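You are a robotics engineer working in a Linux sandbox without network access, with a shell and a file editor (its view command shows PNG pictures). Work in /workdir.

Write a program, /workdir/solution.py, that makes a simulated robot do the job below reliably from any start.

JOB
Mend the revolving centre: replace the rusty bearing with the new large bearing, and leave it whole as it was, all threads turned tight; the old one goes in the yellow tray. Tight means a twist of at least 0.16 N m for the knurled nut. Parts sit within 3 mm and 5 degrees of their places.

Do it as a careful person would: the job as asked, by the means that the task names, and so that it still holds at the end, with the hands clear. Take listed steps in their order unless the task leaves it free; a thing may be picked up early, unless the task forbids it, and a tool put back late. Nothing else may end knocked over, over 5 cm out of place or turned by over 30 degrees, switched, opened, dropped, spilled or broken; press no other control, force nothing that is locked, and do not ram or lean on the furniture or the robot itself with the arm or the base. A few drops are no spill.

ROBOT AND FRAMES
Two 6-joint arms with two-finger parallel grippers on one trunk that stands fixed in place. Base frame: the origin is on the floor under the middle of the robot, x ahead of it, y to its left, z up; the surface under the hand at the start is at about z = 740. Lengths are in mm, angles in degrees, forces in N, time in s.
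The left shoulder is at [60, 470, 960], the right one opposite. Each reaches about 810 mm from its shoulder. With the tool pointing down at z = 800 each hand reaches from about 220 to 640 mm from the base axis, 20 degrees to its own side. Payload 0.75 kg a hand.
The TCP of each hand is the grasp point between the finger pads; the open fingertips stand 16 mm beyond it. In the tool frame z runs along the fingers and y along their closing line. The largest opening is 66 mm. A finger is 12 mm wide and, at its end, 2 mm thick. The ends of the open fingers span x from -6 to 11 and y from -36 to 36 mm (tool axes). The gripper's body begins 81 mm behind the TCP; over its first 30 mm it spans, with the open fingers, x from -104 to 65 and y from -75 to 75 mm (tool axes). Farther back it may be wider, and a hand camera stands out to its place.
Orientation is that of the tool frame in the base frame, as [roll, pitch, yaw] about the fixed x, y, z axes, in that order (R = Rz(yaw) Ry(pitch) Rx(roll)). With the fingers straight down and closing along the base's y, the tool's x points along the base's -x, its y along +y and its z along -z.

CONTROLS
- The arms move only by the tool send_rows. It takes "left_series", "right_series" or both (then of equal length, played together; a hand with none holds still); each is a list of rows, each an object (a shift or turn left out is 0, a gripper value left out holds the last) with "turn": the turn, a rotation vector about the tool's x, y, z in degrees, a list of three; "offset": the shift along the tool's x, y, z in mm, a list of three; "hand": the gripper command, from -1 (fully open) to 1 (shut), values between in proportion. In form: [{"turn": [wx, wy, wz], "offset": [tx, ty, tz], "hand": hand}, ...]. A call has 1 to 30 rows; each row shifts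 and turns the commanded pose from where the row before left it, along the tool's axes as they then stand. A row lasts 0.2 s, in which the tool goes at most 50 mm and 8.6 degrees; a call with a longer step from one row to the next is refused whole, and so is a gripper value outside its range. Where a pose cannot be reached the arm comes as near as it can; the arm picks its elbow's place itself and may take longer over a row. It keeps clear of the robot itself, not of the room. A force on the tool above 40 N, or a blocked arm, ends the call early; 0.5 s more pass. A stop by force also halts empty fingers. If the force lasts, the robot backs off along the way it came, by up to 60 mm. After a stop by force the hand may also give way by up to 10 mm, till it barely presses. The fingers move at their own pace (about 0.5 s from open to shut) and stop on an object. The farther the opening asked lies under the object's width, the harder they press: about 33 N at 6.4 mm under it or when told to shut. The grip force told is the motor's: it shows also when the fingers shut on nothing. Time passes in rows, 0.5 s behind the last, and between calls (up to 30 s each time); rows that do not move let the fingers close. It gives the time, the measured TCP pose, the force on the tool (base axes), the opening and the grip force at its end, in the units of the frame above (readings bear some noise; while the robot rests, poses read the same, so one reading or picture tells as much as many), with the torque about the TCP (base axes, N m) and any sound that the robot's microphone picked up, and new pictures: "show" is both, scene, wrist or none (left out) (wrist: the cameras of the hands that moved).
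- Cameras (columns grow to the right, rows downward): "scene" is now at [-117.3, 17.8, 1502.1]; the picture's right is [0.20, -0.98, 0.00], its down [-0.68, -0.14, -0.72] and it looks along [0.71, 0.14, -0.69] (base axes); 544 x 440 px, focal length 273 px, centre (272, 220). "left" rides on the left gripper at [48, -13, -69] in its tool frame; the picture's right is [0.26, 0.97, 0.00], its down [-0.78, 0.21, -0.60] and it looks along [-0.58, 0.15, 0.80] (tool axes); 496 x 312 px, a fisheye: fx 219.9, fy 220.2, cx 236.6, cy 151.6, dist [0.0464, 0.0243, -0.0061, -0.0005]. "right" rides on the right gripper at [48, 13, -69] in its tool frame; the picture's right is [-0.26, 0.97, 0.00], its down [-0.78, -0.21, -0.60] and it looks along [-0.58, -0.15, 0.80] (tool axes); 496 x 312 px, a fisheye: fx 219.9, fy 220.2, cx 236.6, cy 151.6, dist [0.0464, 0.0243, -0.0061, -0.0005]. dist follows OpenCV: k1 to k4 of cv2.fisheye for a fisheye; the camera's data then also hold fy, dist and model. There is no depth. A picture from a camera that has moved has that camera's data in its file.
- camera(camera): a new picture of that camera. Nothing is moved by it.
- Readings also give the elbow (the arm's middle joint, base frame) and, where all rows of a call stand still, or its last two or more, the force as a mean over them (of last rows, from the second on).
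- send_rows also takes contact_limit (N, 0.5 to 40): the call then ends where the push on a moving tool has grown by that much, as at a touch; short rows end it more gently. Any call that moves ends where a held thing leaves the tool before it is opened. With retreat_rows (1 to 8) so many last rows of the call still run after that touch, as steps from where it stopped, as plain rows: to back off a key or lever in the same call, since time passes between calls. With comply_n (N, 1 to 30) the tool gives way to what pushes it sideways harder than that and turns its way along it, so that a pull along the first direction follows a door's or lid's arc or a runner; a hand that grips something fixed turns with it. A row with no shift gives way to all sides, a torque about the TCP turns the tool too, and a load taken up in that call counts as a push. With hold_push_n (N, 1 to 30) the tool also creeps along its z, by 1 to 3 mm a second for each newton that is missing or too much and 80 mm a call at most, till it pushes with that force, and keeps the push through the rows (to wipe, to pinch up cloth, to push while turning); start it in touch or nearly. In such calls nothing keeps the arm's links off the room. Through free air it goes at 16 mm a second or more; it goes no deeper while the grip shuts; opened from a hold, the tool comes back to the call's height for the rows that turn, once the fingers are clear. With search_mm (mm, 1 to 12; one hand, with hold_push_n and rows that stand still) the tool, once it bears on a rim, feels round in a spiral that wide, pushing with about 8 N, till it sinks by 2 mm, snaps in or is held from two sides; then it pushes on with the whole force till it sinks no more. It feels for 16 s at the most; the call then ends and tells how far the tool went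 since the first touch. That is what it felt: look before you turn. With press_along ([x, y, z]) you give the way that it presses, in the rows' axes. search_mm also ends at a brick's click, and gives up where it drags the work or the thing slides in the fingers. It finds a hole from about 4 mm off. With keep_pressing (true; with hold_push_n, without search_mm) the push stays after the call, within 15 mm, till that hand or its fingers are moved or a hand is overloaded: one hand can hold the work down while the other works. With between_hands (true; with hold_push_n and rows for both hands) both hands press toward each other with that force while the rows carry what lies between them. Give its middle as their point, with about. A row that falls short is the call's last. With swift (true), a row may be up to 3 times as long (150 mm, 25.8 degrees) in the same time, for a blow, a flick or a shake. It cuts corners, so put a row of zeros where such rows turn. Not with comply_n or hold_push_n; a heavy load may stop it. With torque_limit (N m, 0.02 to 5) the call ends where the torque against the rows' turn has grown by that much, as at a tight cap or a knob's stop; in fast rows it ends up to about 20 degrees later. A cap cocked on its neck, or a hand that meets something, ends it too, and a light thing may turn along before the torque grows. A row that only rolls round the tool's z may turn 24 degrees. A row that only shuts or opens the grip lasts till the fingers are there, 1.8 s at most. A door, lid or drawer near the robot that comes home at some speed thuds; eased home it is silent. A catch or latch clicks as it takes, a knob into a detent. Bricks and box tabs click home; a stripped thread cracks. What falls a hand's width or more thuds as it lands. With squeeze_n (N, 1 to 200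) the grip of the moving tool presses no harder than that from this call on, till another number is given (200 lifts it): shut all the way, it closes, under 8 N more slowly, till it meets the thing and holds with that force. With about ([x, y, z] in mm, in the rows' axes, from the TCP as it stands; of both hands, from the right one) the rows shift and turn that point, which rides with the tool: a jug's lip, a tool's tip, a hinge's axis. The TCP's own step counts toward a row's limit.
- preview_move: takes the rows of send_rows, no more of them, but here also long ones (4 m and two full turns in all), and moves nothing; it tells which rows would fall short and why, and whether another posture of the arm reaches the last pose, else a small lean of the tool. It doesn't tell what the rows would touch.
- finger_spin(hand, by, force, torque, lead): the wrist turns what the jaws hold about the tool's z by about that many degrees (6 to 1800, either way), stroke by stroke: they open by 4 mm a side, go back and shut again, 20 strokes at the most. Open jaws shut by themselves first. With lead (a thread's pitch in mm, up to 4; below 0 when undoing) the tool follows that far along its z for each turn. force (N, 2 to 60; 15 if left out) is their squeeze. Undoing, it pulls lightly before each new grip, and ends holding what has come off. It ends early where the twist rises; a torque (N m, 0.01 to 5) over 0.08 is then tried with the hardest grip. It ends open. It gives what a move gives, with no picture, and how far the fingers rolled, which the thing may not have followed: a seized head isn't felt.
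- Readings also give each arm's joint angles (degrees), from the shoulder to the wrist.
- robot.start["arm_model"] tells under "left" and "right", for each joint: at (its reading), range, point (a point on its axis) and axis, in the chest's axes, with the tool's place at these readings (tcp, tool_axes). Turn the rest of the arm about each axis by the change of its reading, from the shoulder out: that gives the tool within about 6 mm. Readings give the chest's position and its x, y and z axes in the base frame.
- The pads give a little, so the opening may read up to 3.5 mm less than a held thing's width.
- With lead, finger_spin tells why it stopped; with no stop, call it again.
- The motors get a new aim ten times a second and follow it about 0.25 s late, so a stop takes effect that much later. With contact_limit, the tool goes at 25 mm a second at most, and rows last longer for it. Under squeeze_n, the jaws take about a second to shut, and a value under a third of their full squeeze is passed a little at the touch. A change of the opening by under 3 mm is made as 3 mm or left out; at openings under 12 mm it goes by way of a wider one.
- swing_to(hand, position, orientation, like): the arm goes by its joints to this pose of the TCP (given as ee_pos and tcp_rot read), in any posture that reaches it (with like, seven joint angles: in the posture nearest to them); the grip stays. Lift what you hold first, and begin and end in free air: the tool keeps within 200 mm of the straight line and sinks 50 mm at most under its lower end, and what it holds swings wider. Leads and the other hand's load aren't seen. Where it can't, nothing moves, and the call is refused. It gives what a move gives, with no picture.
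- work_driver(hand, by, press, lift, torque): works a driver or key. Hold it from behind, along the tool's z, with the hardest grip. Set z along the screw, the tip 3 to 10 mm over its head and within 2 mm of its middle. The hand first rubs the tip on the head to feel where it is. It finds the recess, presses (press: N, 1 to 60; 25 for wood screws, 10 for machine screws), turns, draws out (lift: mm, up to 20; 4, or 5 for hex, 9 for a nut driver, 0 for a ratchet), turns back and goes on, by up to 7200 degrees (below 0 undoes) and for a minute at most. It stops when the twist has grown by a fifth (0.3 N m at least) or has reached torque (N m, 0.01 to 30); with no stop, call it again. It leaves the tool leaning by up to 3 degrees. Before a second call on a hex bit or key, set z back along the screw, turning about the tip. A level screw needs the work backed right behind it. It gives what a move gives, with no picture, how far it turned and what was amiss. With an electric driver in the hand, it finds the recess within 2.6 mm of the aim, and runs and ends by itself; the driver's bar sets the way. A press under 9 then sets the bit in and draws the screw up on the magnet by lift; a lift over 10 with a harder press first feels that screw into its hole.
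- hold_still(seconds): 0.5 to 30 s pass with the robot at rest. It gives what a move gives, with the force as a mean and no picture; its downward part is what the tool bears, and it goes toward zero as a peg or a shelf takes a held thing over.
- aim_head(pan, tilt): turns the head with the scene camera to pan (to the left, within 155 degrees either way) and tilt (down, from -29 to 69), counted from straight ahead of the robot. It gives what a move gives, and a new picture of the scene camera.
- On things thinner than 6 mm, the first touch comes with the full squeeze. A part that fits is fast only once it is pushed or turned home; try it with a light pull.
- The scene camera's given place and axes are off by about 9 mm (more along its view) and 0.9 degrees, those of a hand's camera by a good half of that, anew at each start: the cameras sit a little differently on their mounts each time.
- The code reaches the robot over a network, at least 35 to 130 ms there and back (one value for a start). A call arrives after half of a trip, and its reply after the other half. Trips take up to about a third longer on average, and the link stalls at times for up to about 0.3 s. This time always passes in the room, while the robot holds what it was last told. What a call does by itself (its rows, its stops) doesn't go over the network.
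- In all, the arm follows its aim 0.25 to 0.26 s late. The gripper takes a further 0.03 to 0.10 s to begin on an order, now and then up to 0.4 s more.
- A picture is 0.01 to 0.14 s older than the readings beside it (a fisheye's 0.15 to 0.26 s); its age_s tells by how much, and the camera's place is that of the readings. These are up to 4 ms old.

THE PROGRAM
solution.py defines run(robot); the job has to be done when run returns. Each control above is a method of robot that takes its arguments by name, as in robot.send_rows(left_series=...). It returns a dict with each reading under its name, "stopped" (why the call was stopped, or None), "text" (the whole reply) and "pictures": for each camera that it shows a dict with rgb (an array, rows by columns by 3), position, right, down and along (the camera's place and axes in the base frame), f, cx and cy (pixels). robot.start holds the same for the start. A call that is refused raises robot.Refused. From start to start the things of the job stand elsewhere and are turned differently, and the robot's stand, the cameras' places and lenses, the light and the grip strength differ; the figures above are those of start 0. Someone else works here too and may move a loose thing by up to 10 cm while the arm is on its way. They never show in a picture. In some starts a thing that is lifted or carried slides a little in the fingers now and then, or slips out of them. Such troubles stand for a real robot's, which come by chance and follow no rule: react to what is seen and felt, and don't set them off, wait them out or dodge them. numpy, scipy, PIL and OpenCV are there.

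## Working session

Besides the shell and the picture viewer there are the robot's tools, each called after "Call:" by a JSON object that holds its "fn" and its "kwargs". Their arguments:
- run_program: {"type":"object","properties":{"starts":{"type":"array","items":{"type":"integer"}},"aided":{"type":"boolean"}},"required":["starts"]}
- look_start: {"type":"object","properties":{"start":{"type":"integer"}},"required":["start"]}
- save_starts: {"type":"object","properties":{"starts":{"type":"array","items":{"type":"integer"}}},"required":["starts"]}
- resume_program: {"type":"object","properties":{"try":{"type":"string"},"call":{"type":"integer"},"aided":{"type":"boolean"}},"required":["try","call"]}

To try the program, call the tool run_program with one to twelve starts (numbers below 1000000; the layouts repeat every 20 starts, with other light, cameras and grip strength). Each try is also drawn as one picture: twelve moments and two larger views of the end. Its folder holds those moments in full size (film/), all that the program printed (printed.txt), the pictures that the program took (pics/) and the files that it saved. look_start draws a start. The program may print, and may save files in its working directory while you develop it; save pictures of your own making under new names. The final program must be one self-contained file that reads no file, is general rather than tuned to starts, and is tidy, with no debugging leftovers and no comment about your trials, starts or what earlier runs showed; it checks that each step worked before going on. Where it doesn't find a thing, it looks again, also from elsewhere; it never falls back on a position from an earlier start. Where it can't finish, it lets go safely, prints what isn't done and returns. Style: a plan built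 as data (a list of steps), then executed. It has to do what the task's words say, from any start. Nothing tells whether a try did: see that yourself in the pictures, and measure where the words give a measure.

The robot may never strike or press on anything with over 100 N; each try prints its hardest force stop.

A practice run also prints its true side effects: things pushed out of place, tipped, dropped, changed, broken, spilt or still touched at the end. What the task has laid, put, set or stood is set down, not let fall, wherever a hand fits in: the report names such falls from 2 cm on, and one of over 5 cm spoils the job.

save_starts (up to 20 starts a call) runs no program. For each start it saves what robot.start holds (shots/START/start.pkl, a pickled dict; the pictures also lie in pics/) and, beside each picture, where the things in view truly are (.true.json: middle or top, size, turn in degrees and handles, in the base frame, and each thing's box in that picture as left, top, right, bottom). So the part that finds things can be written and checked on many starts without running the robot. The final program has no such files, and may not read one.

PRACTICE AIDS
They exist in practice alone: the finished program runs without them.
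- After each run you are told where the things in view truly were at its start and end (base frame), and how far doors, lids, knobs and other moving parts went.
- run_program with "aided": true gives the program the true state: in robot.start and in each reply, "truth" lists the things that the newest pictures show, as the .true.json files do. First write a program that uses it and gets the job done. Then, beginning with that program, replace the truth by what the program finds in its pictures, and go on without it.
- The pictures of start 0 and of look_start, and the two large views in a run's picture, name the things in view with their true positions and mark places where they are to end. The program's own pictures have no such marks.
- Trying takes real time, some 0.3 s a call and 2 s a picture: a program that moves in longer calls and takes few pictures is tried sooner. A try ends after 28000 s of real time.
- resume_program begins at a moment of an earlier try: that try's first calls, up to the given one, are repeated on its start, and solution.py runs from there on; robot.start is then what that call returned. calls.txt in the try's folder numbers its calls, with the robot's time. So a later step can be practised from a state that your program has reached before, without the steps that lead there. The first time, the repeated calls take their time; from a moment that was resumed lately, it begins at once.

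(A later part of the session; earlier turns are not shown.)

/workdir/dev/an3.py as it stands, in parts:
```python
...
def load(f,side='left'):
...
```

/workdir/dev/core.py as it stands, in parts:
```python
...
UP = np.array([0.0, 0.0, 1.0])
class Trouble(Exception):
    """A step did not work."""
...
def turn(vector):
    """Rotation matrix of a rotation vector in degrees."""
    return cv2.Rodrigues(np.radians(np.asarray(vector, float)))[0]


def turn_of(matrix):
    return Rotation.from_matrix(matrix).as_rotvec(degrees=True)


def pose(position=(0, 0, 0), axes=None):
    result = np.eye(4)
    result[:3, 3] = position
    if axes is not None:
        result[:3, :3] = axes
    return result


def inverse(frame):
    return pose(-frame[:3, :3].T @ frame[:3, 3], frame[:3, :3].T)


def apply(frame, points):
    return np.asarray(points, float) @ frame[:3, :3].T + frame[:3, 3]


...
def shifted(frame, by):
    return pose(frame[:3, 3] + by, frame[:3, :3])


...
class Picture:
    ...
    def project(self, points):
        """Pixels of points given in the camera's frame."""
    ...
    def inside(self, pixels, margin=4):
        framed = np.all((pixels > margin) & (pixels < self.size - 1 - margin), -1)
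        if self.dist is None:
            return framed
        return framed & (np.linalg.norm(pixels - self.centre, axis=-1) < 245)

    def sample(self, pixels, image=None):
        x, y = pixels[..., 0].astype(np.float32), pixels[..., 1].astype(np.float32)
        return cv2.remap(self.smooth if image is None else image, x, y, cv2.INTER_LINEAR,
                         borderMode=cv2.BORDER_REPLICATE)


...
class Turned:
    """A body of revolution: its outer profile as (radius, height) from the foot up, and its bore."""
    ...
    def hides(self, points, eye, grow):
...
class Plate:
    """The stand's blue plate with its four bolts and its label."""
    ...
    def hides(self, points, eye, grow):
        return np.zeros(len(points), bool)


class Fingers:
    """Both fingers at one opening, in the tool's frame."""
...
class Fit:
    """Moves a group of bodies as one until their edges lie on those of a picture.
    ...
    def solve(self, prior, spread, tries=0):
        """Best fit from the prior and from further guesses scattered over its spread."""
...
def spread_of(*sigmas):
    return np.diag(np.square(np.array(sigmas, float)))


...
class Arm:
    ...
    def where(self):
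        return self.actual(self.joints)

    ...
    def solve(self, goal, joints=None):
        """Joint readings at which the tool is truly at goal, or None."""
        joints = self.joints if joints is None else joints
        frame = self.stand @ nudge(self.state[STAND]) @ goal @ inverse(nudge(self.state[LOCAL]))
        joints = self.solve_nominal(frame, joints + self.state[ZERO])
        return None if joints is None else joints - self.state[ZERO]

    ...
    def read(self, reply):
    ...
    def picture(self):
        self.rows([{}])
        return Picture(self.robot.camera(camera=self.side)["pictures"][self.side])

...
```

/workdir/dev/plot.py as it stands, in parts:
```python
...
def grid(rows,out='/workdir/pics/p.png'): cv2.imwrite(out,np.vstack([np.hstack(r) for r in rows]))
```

View /workdir/pics/m.png

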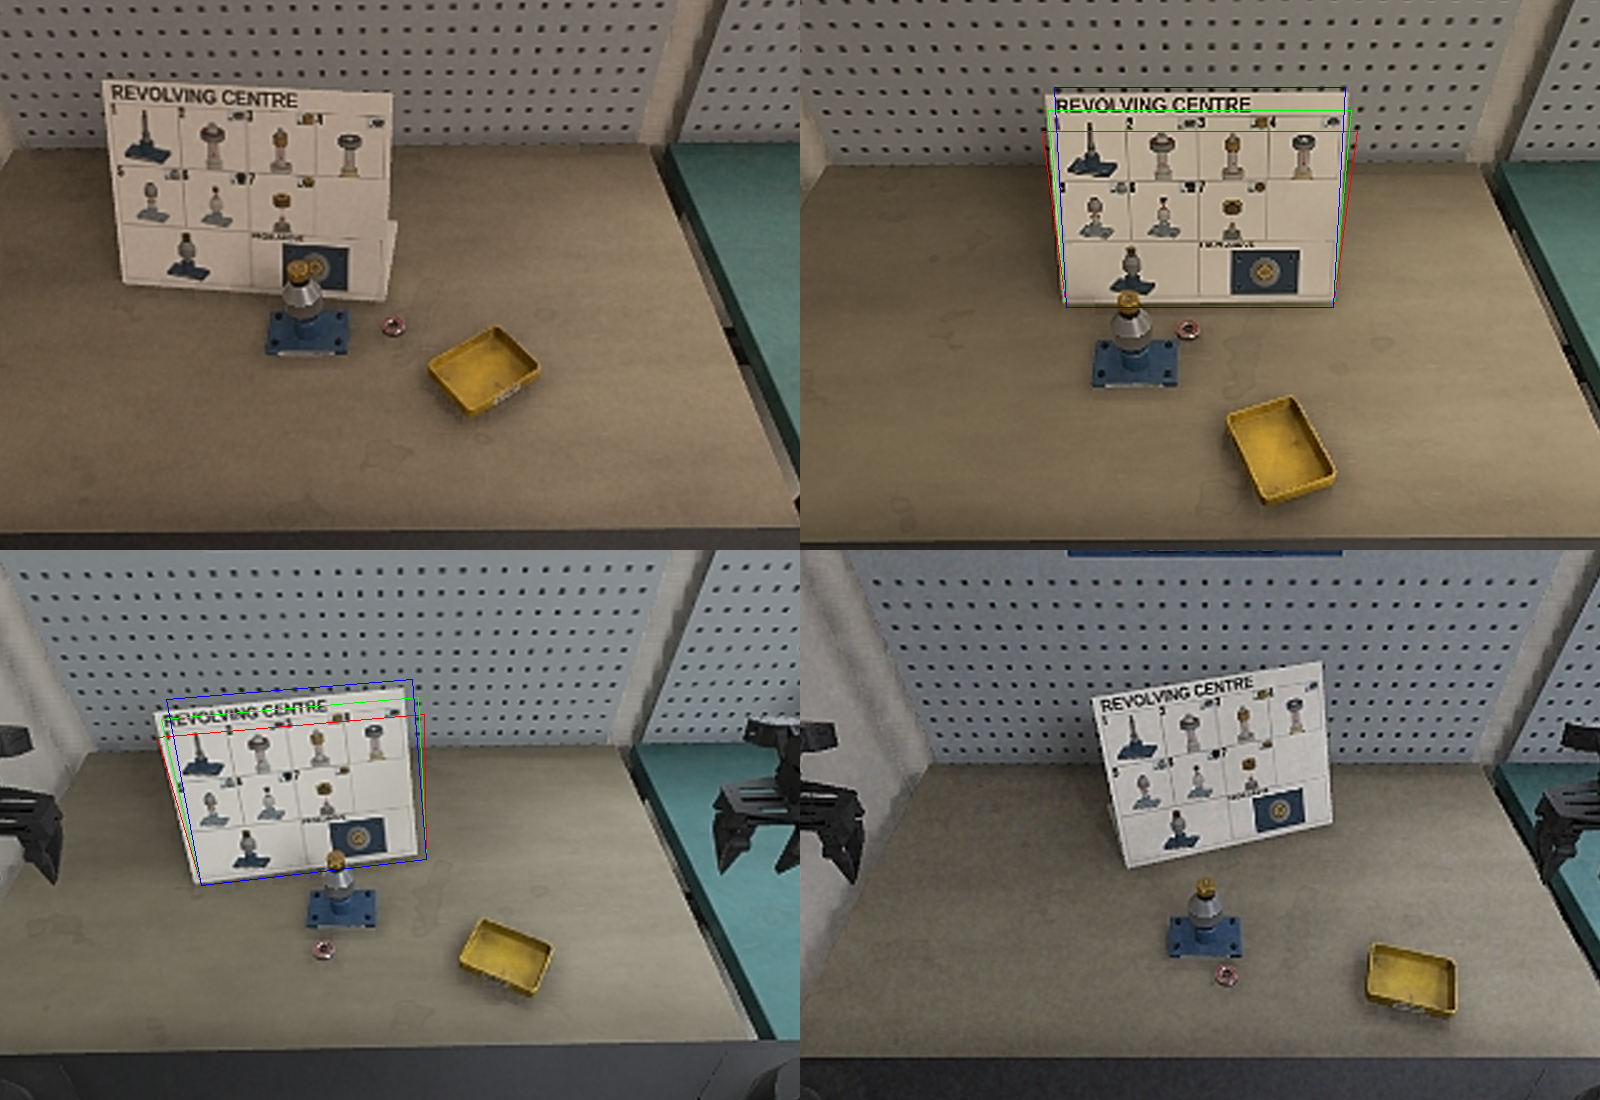

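```bash
cd /workdir; cat > dev/bench.py <<'E'


# ---------------------------------------------------------------- colours seen from above

# Colours relative to the table's: log of red over blue, of green over both, and of brightness.
TABLE = (0.0, 0.0, 0.0)
PAPER = (-0.13, -0.03, 0.55)
STEEL = (-0.25, -0.05, 0.15)
SHINE = (-0.12, -0.09, 0.35)
BRASS = (0.8, 0.24, -0.13)
YELLOW = (1.05, 0.28, -0.1)
BLACK = (-0.26, -0.06, -0.8)
RUST = (0.36, -0.07, -0.6)
RED_SEAL = (0.35, -0.29, -0.05)
BLUE_SEAL = (-1.07, -0.08, -0.23)
BLUE_PAINT = (-0.8, -0.03, -0.5)
HOLE = (0.0, 0.0, -1.3)
BRASS_HOLE = (0.6, 0.13, -1.5)


class PlanView:
    """A square of a level plane as a picture shows it, in colours relative to the table's."""

    def __init__(self, picture, camera, middle, half, level, cell, screens=()):
        self.cell = cell
        self.grid = np.asarray(middle[:2]) + self.offsets(half)
        points = apply(inverse(camera), np.dstack([self.grid, np.full(self.grid.shape[:2], level)]))
        pixels = picture.project(points)
        self.seen = picture.inside(pixels) & (points[..., 2] > 0)
        for shape, place in screens:
            back = inverse(place)
            hidden = shape.hides(apply(back, points[::3, ::3].reshape(-1, 3)), back[:3, 3], 2.0)
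            hidden = hidden.reshape(points[::3, ::3].shape[:2]).astype(np.uint8)
            self.seen &= cv2.resize(hidden, self.seen.shape, interpolation=cv2.INTER_NEAREST) == 0
        red, green, blue = np.log(np.moveaxis(picture.sample(pixels), -1, 0) + 8)
        self.tone = np.dstack([red - blue, green - (red + blue) / 2, (red + green + blue) / 3])
        wooden = self.seen & (np.abs(self.tone - [0.3, 0.055, 4.5]) < [0.3, 0.05, 0.7]).all(-1)
        if wooden.any():
            self.tone -= np.median(self.tone[wooden], 0)

    def offsets(self, half):
        steps = self.cell * np.arange(-int(half / self.cell), int(half / self.cell) + 1)
        return np.dstack(np.meshgrid(steps, steps, indexing="ij"))

    def unlike(self, colour):
        off = (((self.tone - colour) / [0.33, 0.17, 0.55]) ** 2).sum(-1)
        return np.where(self.seen, off / (1 + off), 0.6).astype(np.float32)

    def misfit(self, patches):
        """For each cell, how badly a pattern of (mask, colour) patches fits there, from 0 to 1."""
        return sum(cv2.filter2D(self.unlike(colour), -1, mask / mask.sum(), borderType=cv2.BORDER_REPLICATE)
                   for mask, colour in patches) / len(patches)

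    def best(self, misfit):
        index = np.unravel_index(misfit.argmin(), misfit.shape)
        return float(misfit[index]), self.grid[index]

    def rings(self, paint):
        """Misfit of concentric (from, to, colour) rings."""
        off = np.linalg.norm(self.offsets(paint[-1][1]), axis=-1)
        return self.misfit([((off >= low) & (off <= high), colour) for low, high, colour in paint])

    def boxes(self, paint, angles):
        """Best misfit and frame of (x from, x to, y from, y to, colour) boxes turned by one of the angles."""
        offsets = self.offsets(1.1 * max(np.hypot(np.abs(box[:2]).max(), np.abs(box[2:4]).max()) for box in paint))
        results = []
        for angle in angles:
            x, y = np.moveaxis(offsets @ turn([0, 0, angle])[:2, :2], -1, 0)
            patches = [((x >= a) & (x <= b) & (y >= c) & (y <= d), colour) for a, b, c, d, colour in paint]
            results.append((*self.best(self.misfit(patches)), angle))
        misfit, place, angle = min(results, key=lambda result: result[0])
        return misfit, level_frame(place, 0, angle)


def level_frame(place, height, heading=0.0):
    return pose([place[0], place[1], height], turn([0, 0, heading]))


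def framed(half_x, half_y, colour, rim=14):
    """Boxes that cover a rectangle by halves, and bare table on its four sides."""
    x, y = half_x, half_y
    return [(-x, 0, -y, y, colour), (0, x, -y, y, colour), (-x, x, -y, 0, colour), (-x, x, 0, y, colour),
            (-x - rim, -x, -y, y, TABLE), (x, x + rim, -y, y, TABLE),
            (-x, x, -y - rim, -y, TABLE), (-x, x, y, y + rim, TABLE)]


# ---------------------------------------------------------------- the things of the job

class Part:
    """A ring of the centre.

    seat is the height of its foot on the spindle, entry a height just over its first close fit,
    tips the height of the fingertips over its foot, and paint the colours of its top.
    """

    def __init__(self, name, profile, bore, rings, seat, entry, tips, paint, weight=0.0):
        self.name, self.seat, self.entry, self.tips, self.weight = name, seat, entry, tips, weight
        self.shape = Turned(profile, bore, rings)
        self.outline = Turned(profile, outlined=False)
        self.radius, self.height = self.shape.radius, self.shape.height
        self.paint = paint + [(self.radius + 3, self.radius + 9, TABLE)]


def bearing(name, radius, height, bore, seal, seat, colours):
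    radii = (bore, *seal, radius)
    rings = [(r, height) for r in radii] + [(bore, 0.3), (radius, 0.3)]
    paint = [(0, bore - 1.5, HOLE)] + [(a + 0.4, b - 0.4, c) for a, b, c in zip(radii, radii[1:], colours)]
    return Part(name, [(radius, 0), (radius, height)], bore, rings, seat, 125, 1, paint)


RUSTY = bearing("rusty bearing", 17.5, 10, 8.6, (11.4, 15.1), 68, (RUST, BLACK, RUST))
LARGE = bearing("large bearing", 17.5, 10, 8.6, (11.4, 15.1), 68, (SHINE, RED_SEAL, SHINE))
SMALL = bearing("small bearing", 16, 9, 7.6, (10.1, 13.9), 92.6, (STEEL, BLUE_SEAL, STEEL))
SPACER = Part("brass spacer", [(11.5, 0), (11.5, 15)], 7.6, [(11.5, 0.3), (11.5, 15), (7.6, 15), (7.6, 0.3)],
              seat=77.8, entry=125, tips=3.5, paint=[(0, 6.5, BRASS_HOLE), (8.2, 11, BRASS), (12.5, 14, TABLE)])
CONE = Part("cone head", [(27.1, 0), (27.1, 25.8), (14.3, 48)], 10.5,
            [(27.1, 0), (27.1, 25.8), (14.3, 48), (10.5, 48)], seat=65, entry=107, tips=10,
            paint=[(0, 6, HOLE), (6, 9.5, HOLE), (11, 14, STEEL), (16, 22, TABLE)], weight=4.3)
COLLAR = Part("flanged collar", [(10, 0), (10, 12), (13.5, 12), (13.5, 22)], 7.6,
              [(10, 0.3), (13.5, 12), (13.5, 22), (7.6, 22)],
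              seat=101.5, entry=125, tips=14, paint=[(0, 6.5, (0, 0, -1.8)), (8.2, 10.5, BLACK), (10.5, 13, BLACK)])
NUT = Part("knurled nut", [(13.85, 0), (13.85, 14)], 5.2, [(13.85, 0.5), (13.85, 14), (5.2, 14)],
           seat=123.5, entry=141, tips=2, paint=[(0, 4.2, BRASS_HOLE), (5.8, 8, BRASS), (11, 13.2, BRASS)])

SPINDLE_TOP = 138.0
SPINDLE = Turned([(20, 11), (20, 46), (12, 46), (12, 68), (8.5, 68), (8.5, 92), (7.5, 93), (7.5, 119),
                  (5, 121), (5, SPINDLE_TOP)], outlined=False)
TRAY_HALF, TRAY_FLOOR, TRAY_RIM = (65, 50), 4.0, 25.0
PLATE_PAINT = framed(*Plate.HALF, BLUE_PAINT)
TRAY_PAINT = framed(*TRAY_HALF, YELLOW)
LEAFLET_PAINT = [(8, 30, -205, -70, PAPER), (8, 30, -70, 70, PAPER), (8, 30, 70, 205, PAPER),
                 (-25, 0, -205, 0, TABLE), (-25, 0, 0, 205, TABLE),
                 (0, 30, -250, -225, TABLE), (0, 30, 225, 250, TABLE)]
TABLE_HEIGHT = 740.0


class Bench:
    """What stands where, in a frame with the base's axes on the table under the spindle."""

    def __init__(self, picture):
        camera = shifted(picture.frame, -TABLE_HEIGHT * UP)
        views = {level: PlanView(picture, camera, (560, 0), 520, level, 4) for level in (0, 9, 18)}
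        misfit, plate = views[9].boxes(PLATE_PAINT, range(-90, 90, 10))
        if misfit > 0.42:
            raise Trouble("the stand is not in sight")
        self.scores = [misfit]  #D
        plate = PlanView(picture, camera, plate[:2, 3], 120, 9, 2).boxes(
            PLATE_PAINT, turn_of(plate[:3, :3])[2] + np.arange(-8, 9, 2))[1]
        origin = plate[:3, 3]
        self.frame = pose(origin + TABLE_HEIGHT * UP)
        self.plate = shifted(plate, -origin)
        misfit, tray = views[18].boxes(TRAY_PAINT, range(-90, 90, 10))
        if misfit > 0.42:
            raise Trouble("the tray is not in sight")
        self.scores += [misfit]  #D
        self.tray = shifted(tray, -origin)
        misfit, leaflet = views[0].boxes(LEAFLET_PAINT, range(-40, 41, 4))
        self.scores += [misfit]  #D
        self.leaflet = shifted(leaflet, -origin) if misfit < 0.42 else None
        bare = cv2.medianBlur((views[0].unlike(TABLE) < 0.4).astype(np.uint8), 3)
        self.grid = views[0].grid - origin[:2]
        self.room = 4 * cv2.distanceTransform(np.pad(bare, 1), cv2.DIST_L2, 5)[1:-1, 1:-1]
        self.stack = [RUSTY, SPACER, SMALL, CONE, COLLAR, NUT]
        self.places = {LARGE: self.reddest(PlanView(picture, shifted(camera, -origin), (0, 0), 400, 8, 2))}

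    def reddest(self, view):
        """Where a far view most likely shows the red seal of the new bearing."""
        redness = cv2.GaussianBlur(view.tone[..., 1], (0, 0), 4) - cv2.GaussianBlur(view.tone[..., 1], (0, 0), 12)
        misfit, place = view.best(redness + 0.1 * view.rings([(26, 36, TABLE)]) + (self.heights(view.grid, 5) > 0))
        self.scores += [misfit]  #D
        return place

    def heights(self, places, margin, skip=()):
        """Height of what stands within margin of each of the places."""
        def local(frame):
            return np.moveaxis((places - frame[:2, 3]) @ frame[:2, :2], -1, 0)

        def box(frame, half):
            x, y = np.abs(local(frame))
            return (x < half[0] + margin) & (y < half[1] + margin)

        off = np.linalg.norm(places, axis=-1) - margin
        found = [15.0 * box(self.plate, Plate.HALF), 68.0 * (off < 20), SPINDLE_TOP * (off < 8)]
        found += [(part.seat + part.height) * (off < part.radius) for part in self.stack]
        found += [part.height * (np.linalg.norm(places - place, axis=-1) < part.radius + margin)
                  for part, place in self.places.items() if part not in skip]
        if "tray" not in skip:
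            found.append(TRAY_RIM * box(self.tray, TRAY_HALF))
        if self.leaflet is not None:
            behind, along = local(self.leaflet)
            found.append(np.clip(1.8 * (behind + margin + 8), 0, 270) * (np.abs(along) < 225 + margin))
        return np.max(found, 0)

    def clears(self, points, margin, skip=()):
        heights = self.heights(points[..., :2], margin, skip)
        return bool(np.all((heights == 0) | (points[..., 2] > heights + margin / 2)))

    def free_places(self, part):
        """Bare spots of the table with room for the part and the fingers, the nearest to the stand first."""
        places = self.grid[::4, ::4][self.room[::4, ::4] > part.radius + 30]
        places = places[self.heights(places, part.radius + 38, [part]) == 0]
        places = places[np.linalg.norm(places, axis=1) > 125]
        return places[np.argsort(np.linalg.norm(places, axis=1))]
E
cat > /tmp/t1.py <<'E'
import pickle,time,glob
exec(open('/workdir/dev/core.py').read()+open('/workdir/dev/bench.py').read())
np.set_printoptions(precision=2,suppress=True,linewidth=170)
ims=[]
for k in range(20,30):
    s,a,b=pickle.load(open('runs/013_start%d/scene.pkl'%k,'rb'));p=Picture(b['pictures']['scene'])
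    T={x['name']:x for x in s['truth']+a['truth']+b['truth']};C=np.array(T['knurled nut']['centre'][:2]);t=time.time()
    try: B=Bench(p)
    except Trouble as e: print(k,e);continue
    l=T.get('leaflet');yaw=lambda F:turn_of(F[:3,:3])[2]
    if l: foot=apply(pose([*l['centre'][:2],0],turn([0,0,l['yaw']])),[0,-96.5,0])[:2]-C
    print(k,np.array(B.scores),'stand',(B.frame[:2,3]-C).round(0),'%.0f'%yaw(B.plate),'tray',B.tray[:2,3]+C-T['scrap tray']['top'][:2],'%.0f'%((yaw(B.tray)-T['scrap tray']['yaw']+90)%180-90),'brg',B.places[LARGE]+C-T['large bearing']['centre'][:2],
      'leaf',l and B.leaflet is not None and ((B.leaflet[:2,3]-foot).round(0),round(yaw(B.leaflet)-l['yaw']-90)),'%.1fs'%(time.time()-t))
    ims.append(np.clip(B.room*3,0,255).astype(np.uint8)[::-1,::-1])
cv2.imwrite('pics/m.png',np.vstack([np.hstack(ims[:5]),np.hstack(ims[5:10])]))
E
python3 /tmp/t1.py
```

```text
Traceback (most recent call last):
  File "/tmp/t1.py", line 8, in <module>
    try: B=Bench(p)
           ~~~~~^^^
  File "<string>", line 819, in __init__
  File "<string>", line 824, in reddest
  File "<string>", line 841, in heights
AttributeError: 'Bench' object has no attribute 'places'. Did you mean: 'plate'?
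```

```bash
cd /workdir; python3 - <<'E'
s=open('dev/bench.py').read()
s=s.replace("        self.places = {LARGE: self.reddest(PlanView(picture, shifted(camera, -origin), (0, 0), 400, 8, 2))}","        self.places = {}\n        self.places[LARGE] = self.reddest(PlanView(picture, shifted(camera, -origin), (0, 0), 400, 8, 2))")
open('dev/bench.py','w').write(s)
E
python3 /tmp/t1.py
```

```text
20 [ 0.26  0.38  0.17 -0.08] stand [10. -4.] 0 tray [ 15. -15.] 85 brg [3. 2.] leaf None 2.9s
21 [ 0.31  0.41  0.16 -0.07] stand [-16.   2.] 2 tray [-22.  -1.] 87 brg [3. 1.] leaf (array([157.,  -9.]), -10) 2.9s
22 [ 0.28  0.41  0.18 -0.09] stand [-2.  2.] 0 tray [-16.  20.] -83 brg [0. 0.] leaf None 3.0s
23 [ 0.24  0.37  0.17 -0.09] stand [-10.   6.] 0 tray [26. 11.] -89 brg [1. 1.] leaf None 3.0s
24 [ 0.25  0.38  0.16 -0.07] stand [ 2. 28.] 0 tray [ 8. -5.] -1 brg [-4. -1.] leaf (array([184., -32.]), -9) 3.0s
25 [ 0.26  0.39  0.16 -0.07] stand [0. 4.] 0 tray [23. 13.] -90 brg [ 6. -6.] leaf (array([360., -92.]), -40) 3.0s
26 [ 0.28  0.4   0.17 -0.1 ] stand [18. -2.] 0 tray [12. -4.] 2 brg [-3.  0.] leaf (array([189., -67.]), -24) 2.9s
27 [ 0.24  0.4   0.15 -0.08] stand [ 6. 14.] 0 tray [11.  2.] -1 brg [0. 1.] leaf (array([-6., 11.]), -1) 3.0s
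28 [ 0.25  0.42  0.11 -0.09] stand [ 2. -8.] 0 tray [-11.  24.] 75 brg [  34. -312.] leaf None 3.0s
29 the tray is not in sightTraceback (most recent call last):
  File "/tmp/t1.py", line 15, in <module>
    cv2.imwrite('pics/m.png',np.vstack([np.hstack(ims[:5]),np.hstack(ims[5:10])]))
                             ~~~~~~~~~^^^^^^^^^^^^^^^^^^^^^^^^^^^^^^^^^^^^^^^^^^^
    return _nx.concatenate(arrs, 0, dtype=dtype, casting=casting)
           ~~~~~~~~~~~~~~~^^^^^^^^^^^^^^^^^^^^^^^^^^^^^^^^^^^^^^^
ValueError: all the input array dimensions except for the concatenation axis must match exactly, but along dimension 1, the array at index 0 has size 1305 and the array at index 1 has size 1044
```

```bash
cd /workdir; cat > /tmp/t2.py <<'E'
import pickle,time,glob
exec(open('/workdir/dev/core.py').read()+open('/workdir/dev/bench.py').read())
np.set_printoptions(precision=2,suppress=True,linewidth=170)
ims=[]
for k in (20,25,28,29):
    s,a,b=pickle.load(open('runs/013_start%d/scene.pkl'%k,'rb'));p=Picture(b['pictures']['scene'])
    T={x['name']:x for x in s['truth']+a['truth']+b['truth']}
    v=PlanView(p,shifted(p.frame,-740*UP),(560,0),520,9,4)
    def at(xy,r): return np.median(v.tone[np.linalg.norm(v.grid-xy[:2],axis=-1)<r],0)
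    print(k,'tray',at(T['scrap tray']['top'],40),'plate',at(np.array(T['knurled nut']['centre'])+[-15,30,0],18),'paper',at(np.array([720,T.get('leaflet',{'centre':[0,150]})['centre'][1]]),60))
    ims.append(np.hstack([np.clip(128+v.tone[...,i]*g,0,255).astype(np.uint8)[::-1,::-1] for i,g in enumerate((120,400,120))]))
cv2.imwrite('pics/m.png',np.vstack([np.hstack(ims[:2]),np.hstack(ims[2:])]))
E
python3 /tmp/t2.py
```

```text
20 tray [0.79 0.28 0.03] plate [-0.72 -0.02 -0.6 ] paper [-0.16 -0.03 -0.19]
25 tray [0.87 0.3  0.04] plate [-0.74 -0.02 -0.59] paper [-0.12 -0.03  0.41]
28 tray [0.74 0.26 0.13] plate [-0.74 -0.02 -0.5 ] paper [-0.13 -0.03  0.46]
29 tray [0.78 0.28 0.15] plate [-0.77 -0.01 -0.51] paper [-0.13 -0.03  0.52]
```

View /workdir/pics/m.png

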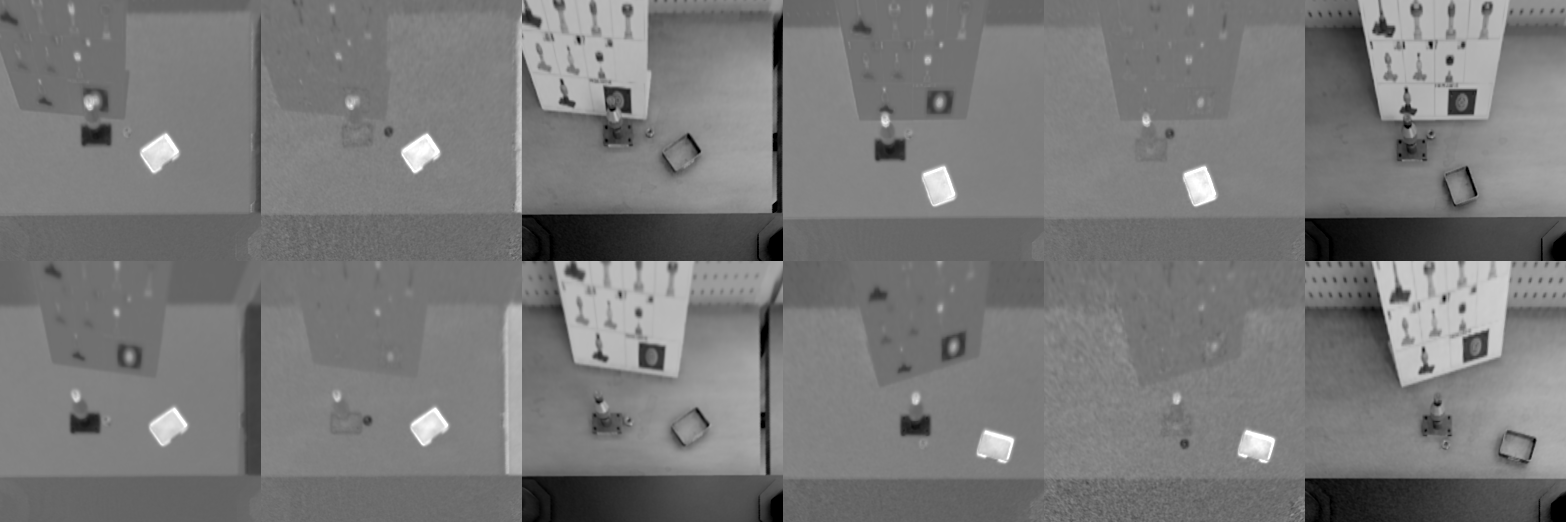

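```bash
cd /workdir; python3 - <<'E'
s=open('dev/bench.py').read()
a=s.index("    def boxes(self");b=s.index("# ---------------------------------------------------------------- the things")
s=s[:a]+'''    def plate(self, angles):
        """Misfit and frame of the blue plate with bare table round it, turned by one of the angles."""
        results = []
        for angle in angles:
            x, y = np.moveaxis(self.offsets(100) @ turn([0, 0, angle])[:2, :2], -1, 0)
            out = np.maximum(np.abs(x) - Plate.HALF[0], np.abs(y) - Plate.HALF[1])
            patches = [(out < 0, BLUE_PAINT), ((out > 0) & (out < 14), TABLE)]
            results.append((*self.best(self.misfit(patches)), angle))
        misfit, place, angle = min(results, key=lambda result: result[0])
        return misfit, level_frame(place, 0, angle)

    def blob(self, mask):
        """The places of the largest connected piece of a mask."""
        count, labels = cv2.connectedComponents((mask & self.seen).astype(np.uint8))
        if count < 2:
            return np.zeros((0, 2))
        return self.grid[labels == 1 + np.bincount(labels.ravel())[1:].argmax()]

    def tray(self):
        """Frame of the yellow tray if all of it shows, else None."""
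        places = self.blob((self.tone[..., 0] > 0.35) & (self.tone[..., 1] > 0.12))
        if len(places) * self.cell ** 2 < 7000:
            return None
        middle, size, angle = cv2.minAreaRect(places.astype(np.float32))
        if np.abs(np.sort(size) - np.sort(2 * TRAY_HALF)).max() > 22:
            return None
        return level_frame(middle, 0, angle + 90 * (size[1] > size[0]))

    def leaflet(self):
        """Frame at the middle of the leaflet's foot with x pointing behind it, or None."""
        places = self.blob((self.tone[..., 0] < -0.06) & (self.tone[..., 2] > 0.1))
        if len(places) * self.cell ** 2 < 10000:
            return None
        feet = []
        for angle in range(-44, 45, 2):
            local = places @ turn([0, 0, angle])[:2, :2]
            front = np.sort(local[:, 0])[10]
            along = local[local[:, 0] < front + 16, 1]
            feet.append((len(along), angle, [front, (along.min() + along.max()) / 2, 0]))
        _, angle, foot = max(feet)
        return level_frame(turn([0, 0, angle]) @ foot, 0, angle)


def level_frame(place, height, heading=0.0):
    return pose([place[0], place[1], height], turn([0, 0, heading]))


'''+s[b:]
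a=s.index("TRAY_HALF, TRAY_FLOOR");b=s.index("    def heights(")
s=s[:a]+'''TRAY_HALF, TRAY_FLOOR, TRAY_RIM = np.array([65.0, 50.0]), 4.0, 25.0
TABLE_HEIGHT = 740.0


class Bench:
    """What stands where, in a frame with the base's axes on the table under the spindle."""

    def __init__(self, picture):
        camera = shifted(picture.frame, -TABLE_HEIGHT * UP)
        misfit, plate = PlanView(picture, camera, (480, 0), 420, 9, 4).plate(range(-90, 90, 10))
        if misfit > 0.4:
            raise Trouble("the stand is not in sight")
        self.scores = [misfit]  #D
        angles = turn_of(plate[:3, :3])[2] + np.arange(-8, 9, 2)
        plate = PlanView(picture, camera, plate[:2, 3], 120, 9, 2).plate(angles)[1]
        self.frame = pose(plate[:3, 3] + TABLE_HEIGHT * UP)
        self.plate = pose(axes=plate[:3, :3])
        camera, middle = inverse(self.frame) @ picture.frame, np.array([420, 0]) - plate[:2, 3]
        self.tray = PlanView(picture, camera, middle, 480, 18, 3).tray()
        if self.tray is None:
            raise Trouble("the tray is not in sight")
        view = PlanView(picture, camera, middle, 480, 0, 4)
        self.leaflet = view.leaflet()
        bare = cv2.medianBlur((view.unlike(TABLE) < 0.5).astype(np.uint8), 3)
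        self.grid = view.grid
        self.room = view.cell * cv2.distanceTransform(np.pad(bare, 1), cv2.DIST_L2, 5)[1:-1, 1:-1]
        self.stack = [RUSTY, SPACER, SMALL, CONE, COLLAR, NUT]
        self.places = {}
        redness = cv2.GaussianBlur(view.tone[..., 1], (0, 0), 1.5)
        aside = (cv2.dilate(self.room, np.ones((25, 25))) < 20) | (self.heights(self.grid, 5) > 0)
        self.places[LARGE] = view.best(redness + aside)[1]
        self.scores += [view.best(redness + aside)[0], view.best(redness + aside + (np.linalg.norm(self.grid - self.places[LARGE], axis=-1) < 40))[0]]  #D

'''+s[b:]
s=s.replace("PAPER = (-0.13, -0.03, 0.55)\n","").replace("YELLOW = (1.05, 0.28, -0.1)\n","").replace("BLUE_PAINT = (-0.8, -0.03, -0.5)","BLUE_PAINT = (-0.74, -0.02, -0.55)")
open('dev/bench.py','w').write(s)
E
python3 /tmp/t1.py
```

```text
20 [ 0.25 -0.13 -0.06] stand [10. -4.] 0 tray [1.  1.5] -1 brg [9. 6.] leaf None 0.2s
21 [ 0.27 -0.13 -0.06] stand [-14.   4.] 6 tray [1.88 0.81] 1 brg [7. 3.] leaf (array([-2., -2.]), 0) 0.2s
22 [ 0.25 -0.15 -0.07] stand [-2.  2.] 4 tray [0.2 1.4] 0 brg [10. -4.] leaf None 0.2s
23 [ 0.23 -0.15 -0.06] stand [-10.   6.] 0 tray [0.67 1.93] 0 brg [5. 5.] leaf None 0.2s
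24 [ 0.23 -0.15 -0.06] stand [ 2. 28.] 0 tray [2.72 0.24] 1 brg [14. -5.] leaf (array([6., 8.]), 1) 0.2s
25 [ 0.24 -0.13 -0.06] stand [0. 4.] 0 tray [-1.35 -3.19] -1 brg [14. -8.] leaf (array([12., -2.]), 0) 0.2s
26 [ 0.25 -0.15 -0.07] stand [18. -2.] 0 tray [1.35 2.37] 1 brg [1. 0.] leaf (array([11.,  3.]), 0) 0.2s
27 [ 0.23 -0.13 -0.06] stand [ 6. 14.] 0 tray [6.36 3.57] 1 brg [6. 5.] leaf (array([3., 1.]), 1) 0.2s
28 [ 0.23 -0.14 -0.05] stand [ 2. -8.] 0 tray [1.15 1.77] -1 brg [12. -2.] leaf None 0.2s
29 [ 0.22 -0.15 -0.08] stand [-8.  2.] 0 tray [1.81 2.64] -0 brg [14. -3.] leaf None 0.2s
```

```bash
cd /workdir; cat > /tmp/t3.py <<'E'
import pickle,time,glob,collections
exec(open('/workdir/dev/core.py').read()+open('/workdir/dev/bench.py').read())
np.set_printoptions(precision=2,suppress=True,linewidth=170)
PARTS=[RUSTY,LARGE,SMALL,SPACER,CONE,COLLAR,NUT]
res=collections.defaultdict(list);false=collections.defaultdict(list);t0=time.time();n=0
for run in ['010_start1','010_start2','010_start3','008_start4']:
    d=pickle.load(open('runs/%s/log.pkl'%run,'rb'));C=[t for t in d['start']['truth'] if t['name']=='knurled nut'][0]['centre']
    for i,s in enumerate(d['shots']):
        if not ('parked' in s['tag'] or 'over' in s['tag'] or s['tag'] in 'abcd'): continue
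        r=d['log'][s['n']-1][2];p=Picture(r['pictures']['left']);cam=s['cam']
        tr={t['name']:np.array(t['centre'])-[C[0],C[1],740] for t in r['truth'] if 'centre' in t}
        sc=[(Fingers(s['opening']),inverse(cam)@s['tool'])]
        for part in PARTS:
            v=PlanView(p,cam,s['tool'][:2,3],150,part.height,1.0,sc);m=v.rings(part.paint);n+=1
            m=m+(np.abs(v.grid)<[50,70]).all(-1)+(v.grid[...,0]>110)
            c=tr.get(part.name)
            if c is not None and c[2]<30:
                near=np.linalg.norm(v.grid-c[:2],axis=-1)<10
                if near.sum()>200 and v.seen[np.linalg.norm(v.grid-c[:2],axis=-1)<part.radius].mean()>.9:
                    mis,xy=v.best(m+~near)
                    f=Fit(p,[(part.shape,pose())],sc).solve(inverse(cam)@level_frame(xy,0),spread_of(1.5,1.5,1,.4,.4,.01),3)
                    e=(cam@f.frame)[:3,3]-[c[0],c[1],0]
                    res[part.name].append((mis,np.linalg.norm(c-cam[:3,3]),np.linalg.norm(xy-c[:2]),np.hypot(*e[:2]),e[2],f.share))
                m=m+(np.linalg.norm(v.grid-c[:2],axis=-1)<25)
            mis,xy=v.best(m);f=Fit(p,[(part.shape,pose())],sc).solve(inverse(cam)@level_frame(xy,0),spread_of(1.5,1.5,1,.4,.4,.01),3)
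            who=[k[:5] for k,c in tr.items() if np.linalg.norm(c[:2]-xy)<15 and c[2]<30]
            false[part.name].append((round(mis,2),round(f.share,2),*who))
print((time.time()-t0)/n)
for part in PARTS:
    a=np.array(res[part.name]);print(part.name,len(a),'false',sorted(false[part.name])[:5])
    if len(a):
        for lo,hi in ((0,150),(150,400)):
            b=a[(a[:,1]>lo)&(a[:,1]<hi)]
            if len(b): print('   ',len(b),'min',b.min(0),'med',np.median(b,0),'max',b.max(0))
E
python3 /tmp/t3.py
```

```text
0.14358752953586618
rusty bearing 0 false [(0.44, 0.32), (0.44, 0.36, 'flang'), (0.45, 0.29), (0.45, 0.32, 'flang'), (0.45, 0.36, 'flang')]
large bearing 29 false [(0.46, 0.33), (0.47, 0.0), (0.47, 0.0), (0.47, 0.0), (0.47, 0.0)]
    29 min [  0.14 187.19   0.1    0.26  -0.3    0.22] med [  0.28 290.33   0.86   0.79   0.08   0.74] max [  0.69 371.21   9.79   8.8    0.34   0.91]
small bearing 3 false [(0.41, 0.67, 'large'), (0.42, 0.66, 'large'), (0.42, 0.69, 'large'), (0.42, 0.7, 'large'), (0.43, 0.62, 'large')]
    3 min [  0.18 128.35   0.28   0.51  -0.43   0.81] med [  0.19 136.62   1.16   1.46   0.26   0.81] max [  0.2  140.12   1.77   2.27   0.41   0.83]
brass spacer 3 false [(0.42, 0.02), (0.42, 0.02), (0.42, 0.26, 'knurl'), (0.42, 0.26, 'knurl'), (0.43, 0.0)]
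    3 min [  0.31 135.03   0.75   0.6   -0.68   0.77] med [  0.31 142.34   1.55   0.94  -0.65   0.78] max [  0.32 142.95   3.12   2.82  -0.07   0.83]
cone head 6 false [(0.36, 0.37), (0.36, 0.39, 'large'), (0.37, 0.1), (0.37, 0.12), (0.37, 0.15)]
    5 min [  0.18 124.7    0.98   0.91  -0.64   0.52] med [  0.19 133.88   1.31   1.57   0.75   0.6 ] max [  0.22 148.19   2.31   2.7    2.     0.71]
    1 min [  0.19 155.03   1.59   1.45   0.09   0.71] med [  0.19 155.03   1.59   1.45   0.09   0.71] max [  0.19 155.03   1.59   1.45   0.09   0.71]
flanged collar 12 false [(0.42, 0.35), (0.42, 0.48), (0.43, 0.36), (0.43, 0.49), (0.44, 0.35)]
    4 min [  0.12 140.77   0.76   0.81  -0.66   0.76] med [  0.13 144.14   1.52   0.99  -0.4    0.77] max [  0.15 148.05   1.98   2.35   0.29   0.78]
    8 min [  0.24 150.01   1.06   0.56  -1.12   0.67] med [  0.27 169.88   1.4    1.45  -0.66   0.79] max [  0.4  190.9    3.52   3.49  -0.05   0.84]
knurled nut 36 false [(0.39, 0.37, 'brass'), (0.41, 0.42, 'brass'), (0.43, 0.37, 'brass'), (0.44, 0.21), (0.44, 0.21)]
    4 min [  0.23 130.39   0.43   0.57  -1.01   0.83] med [  0.24 134.32   1.7    0.78  -0.69   0.86] max [  0.25 137.26   3.12   2.07  -0.52   0.88]
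    32 min [  0.29 206.8    0.53   0.46  -0.36   0.77] med [  0.33 271.34   1.1    0.89  -0.16   0.85] max [  0.47 278.9    3.35   1.99   0.41   0.91]
```

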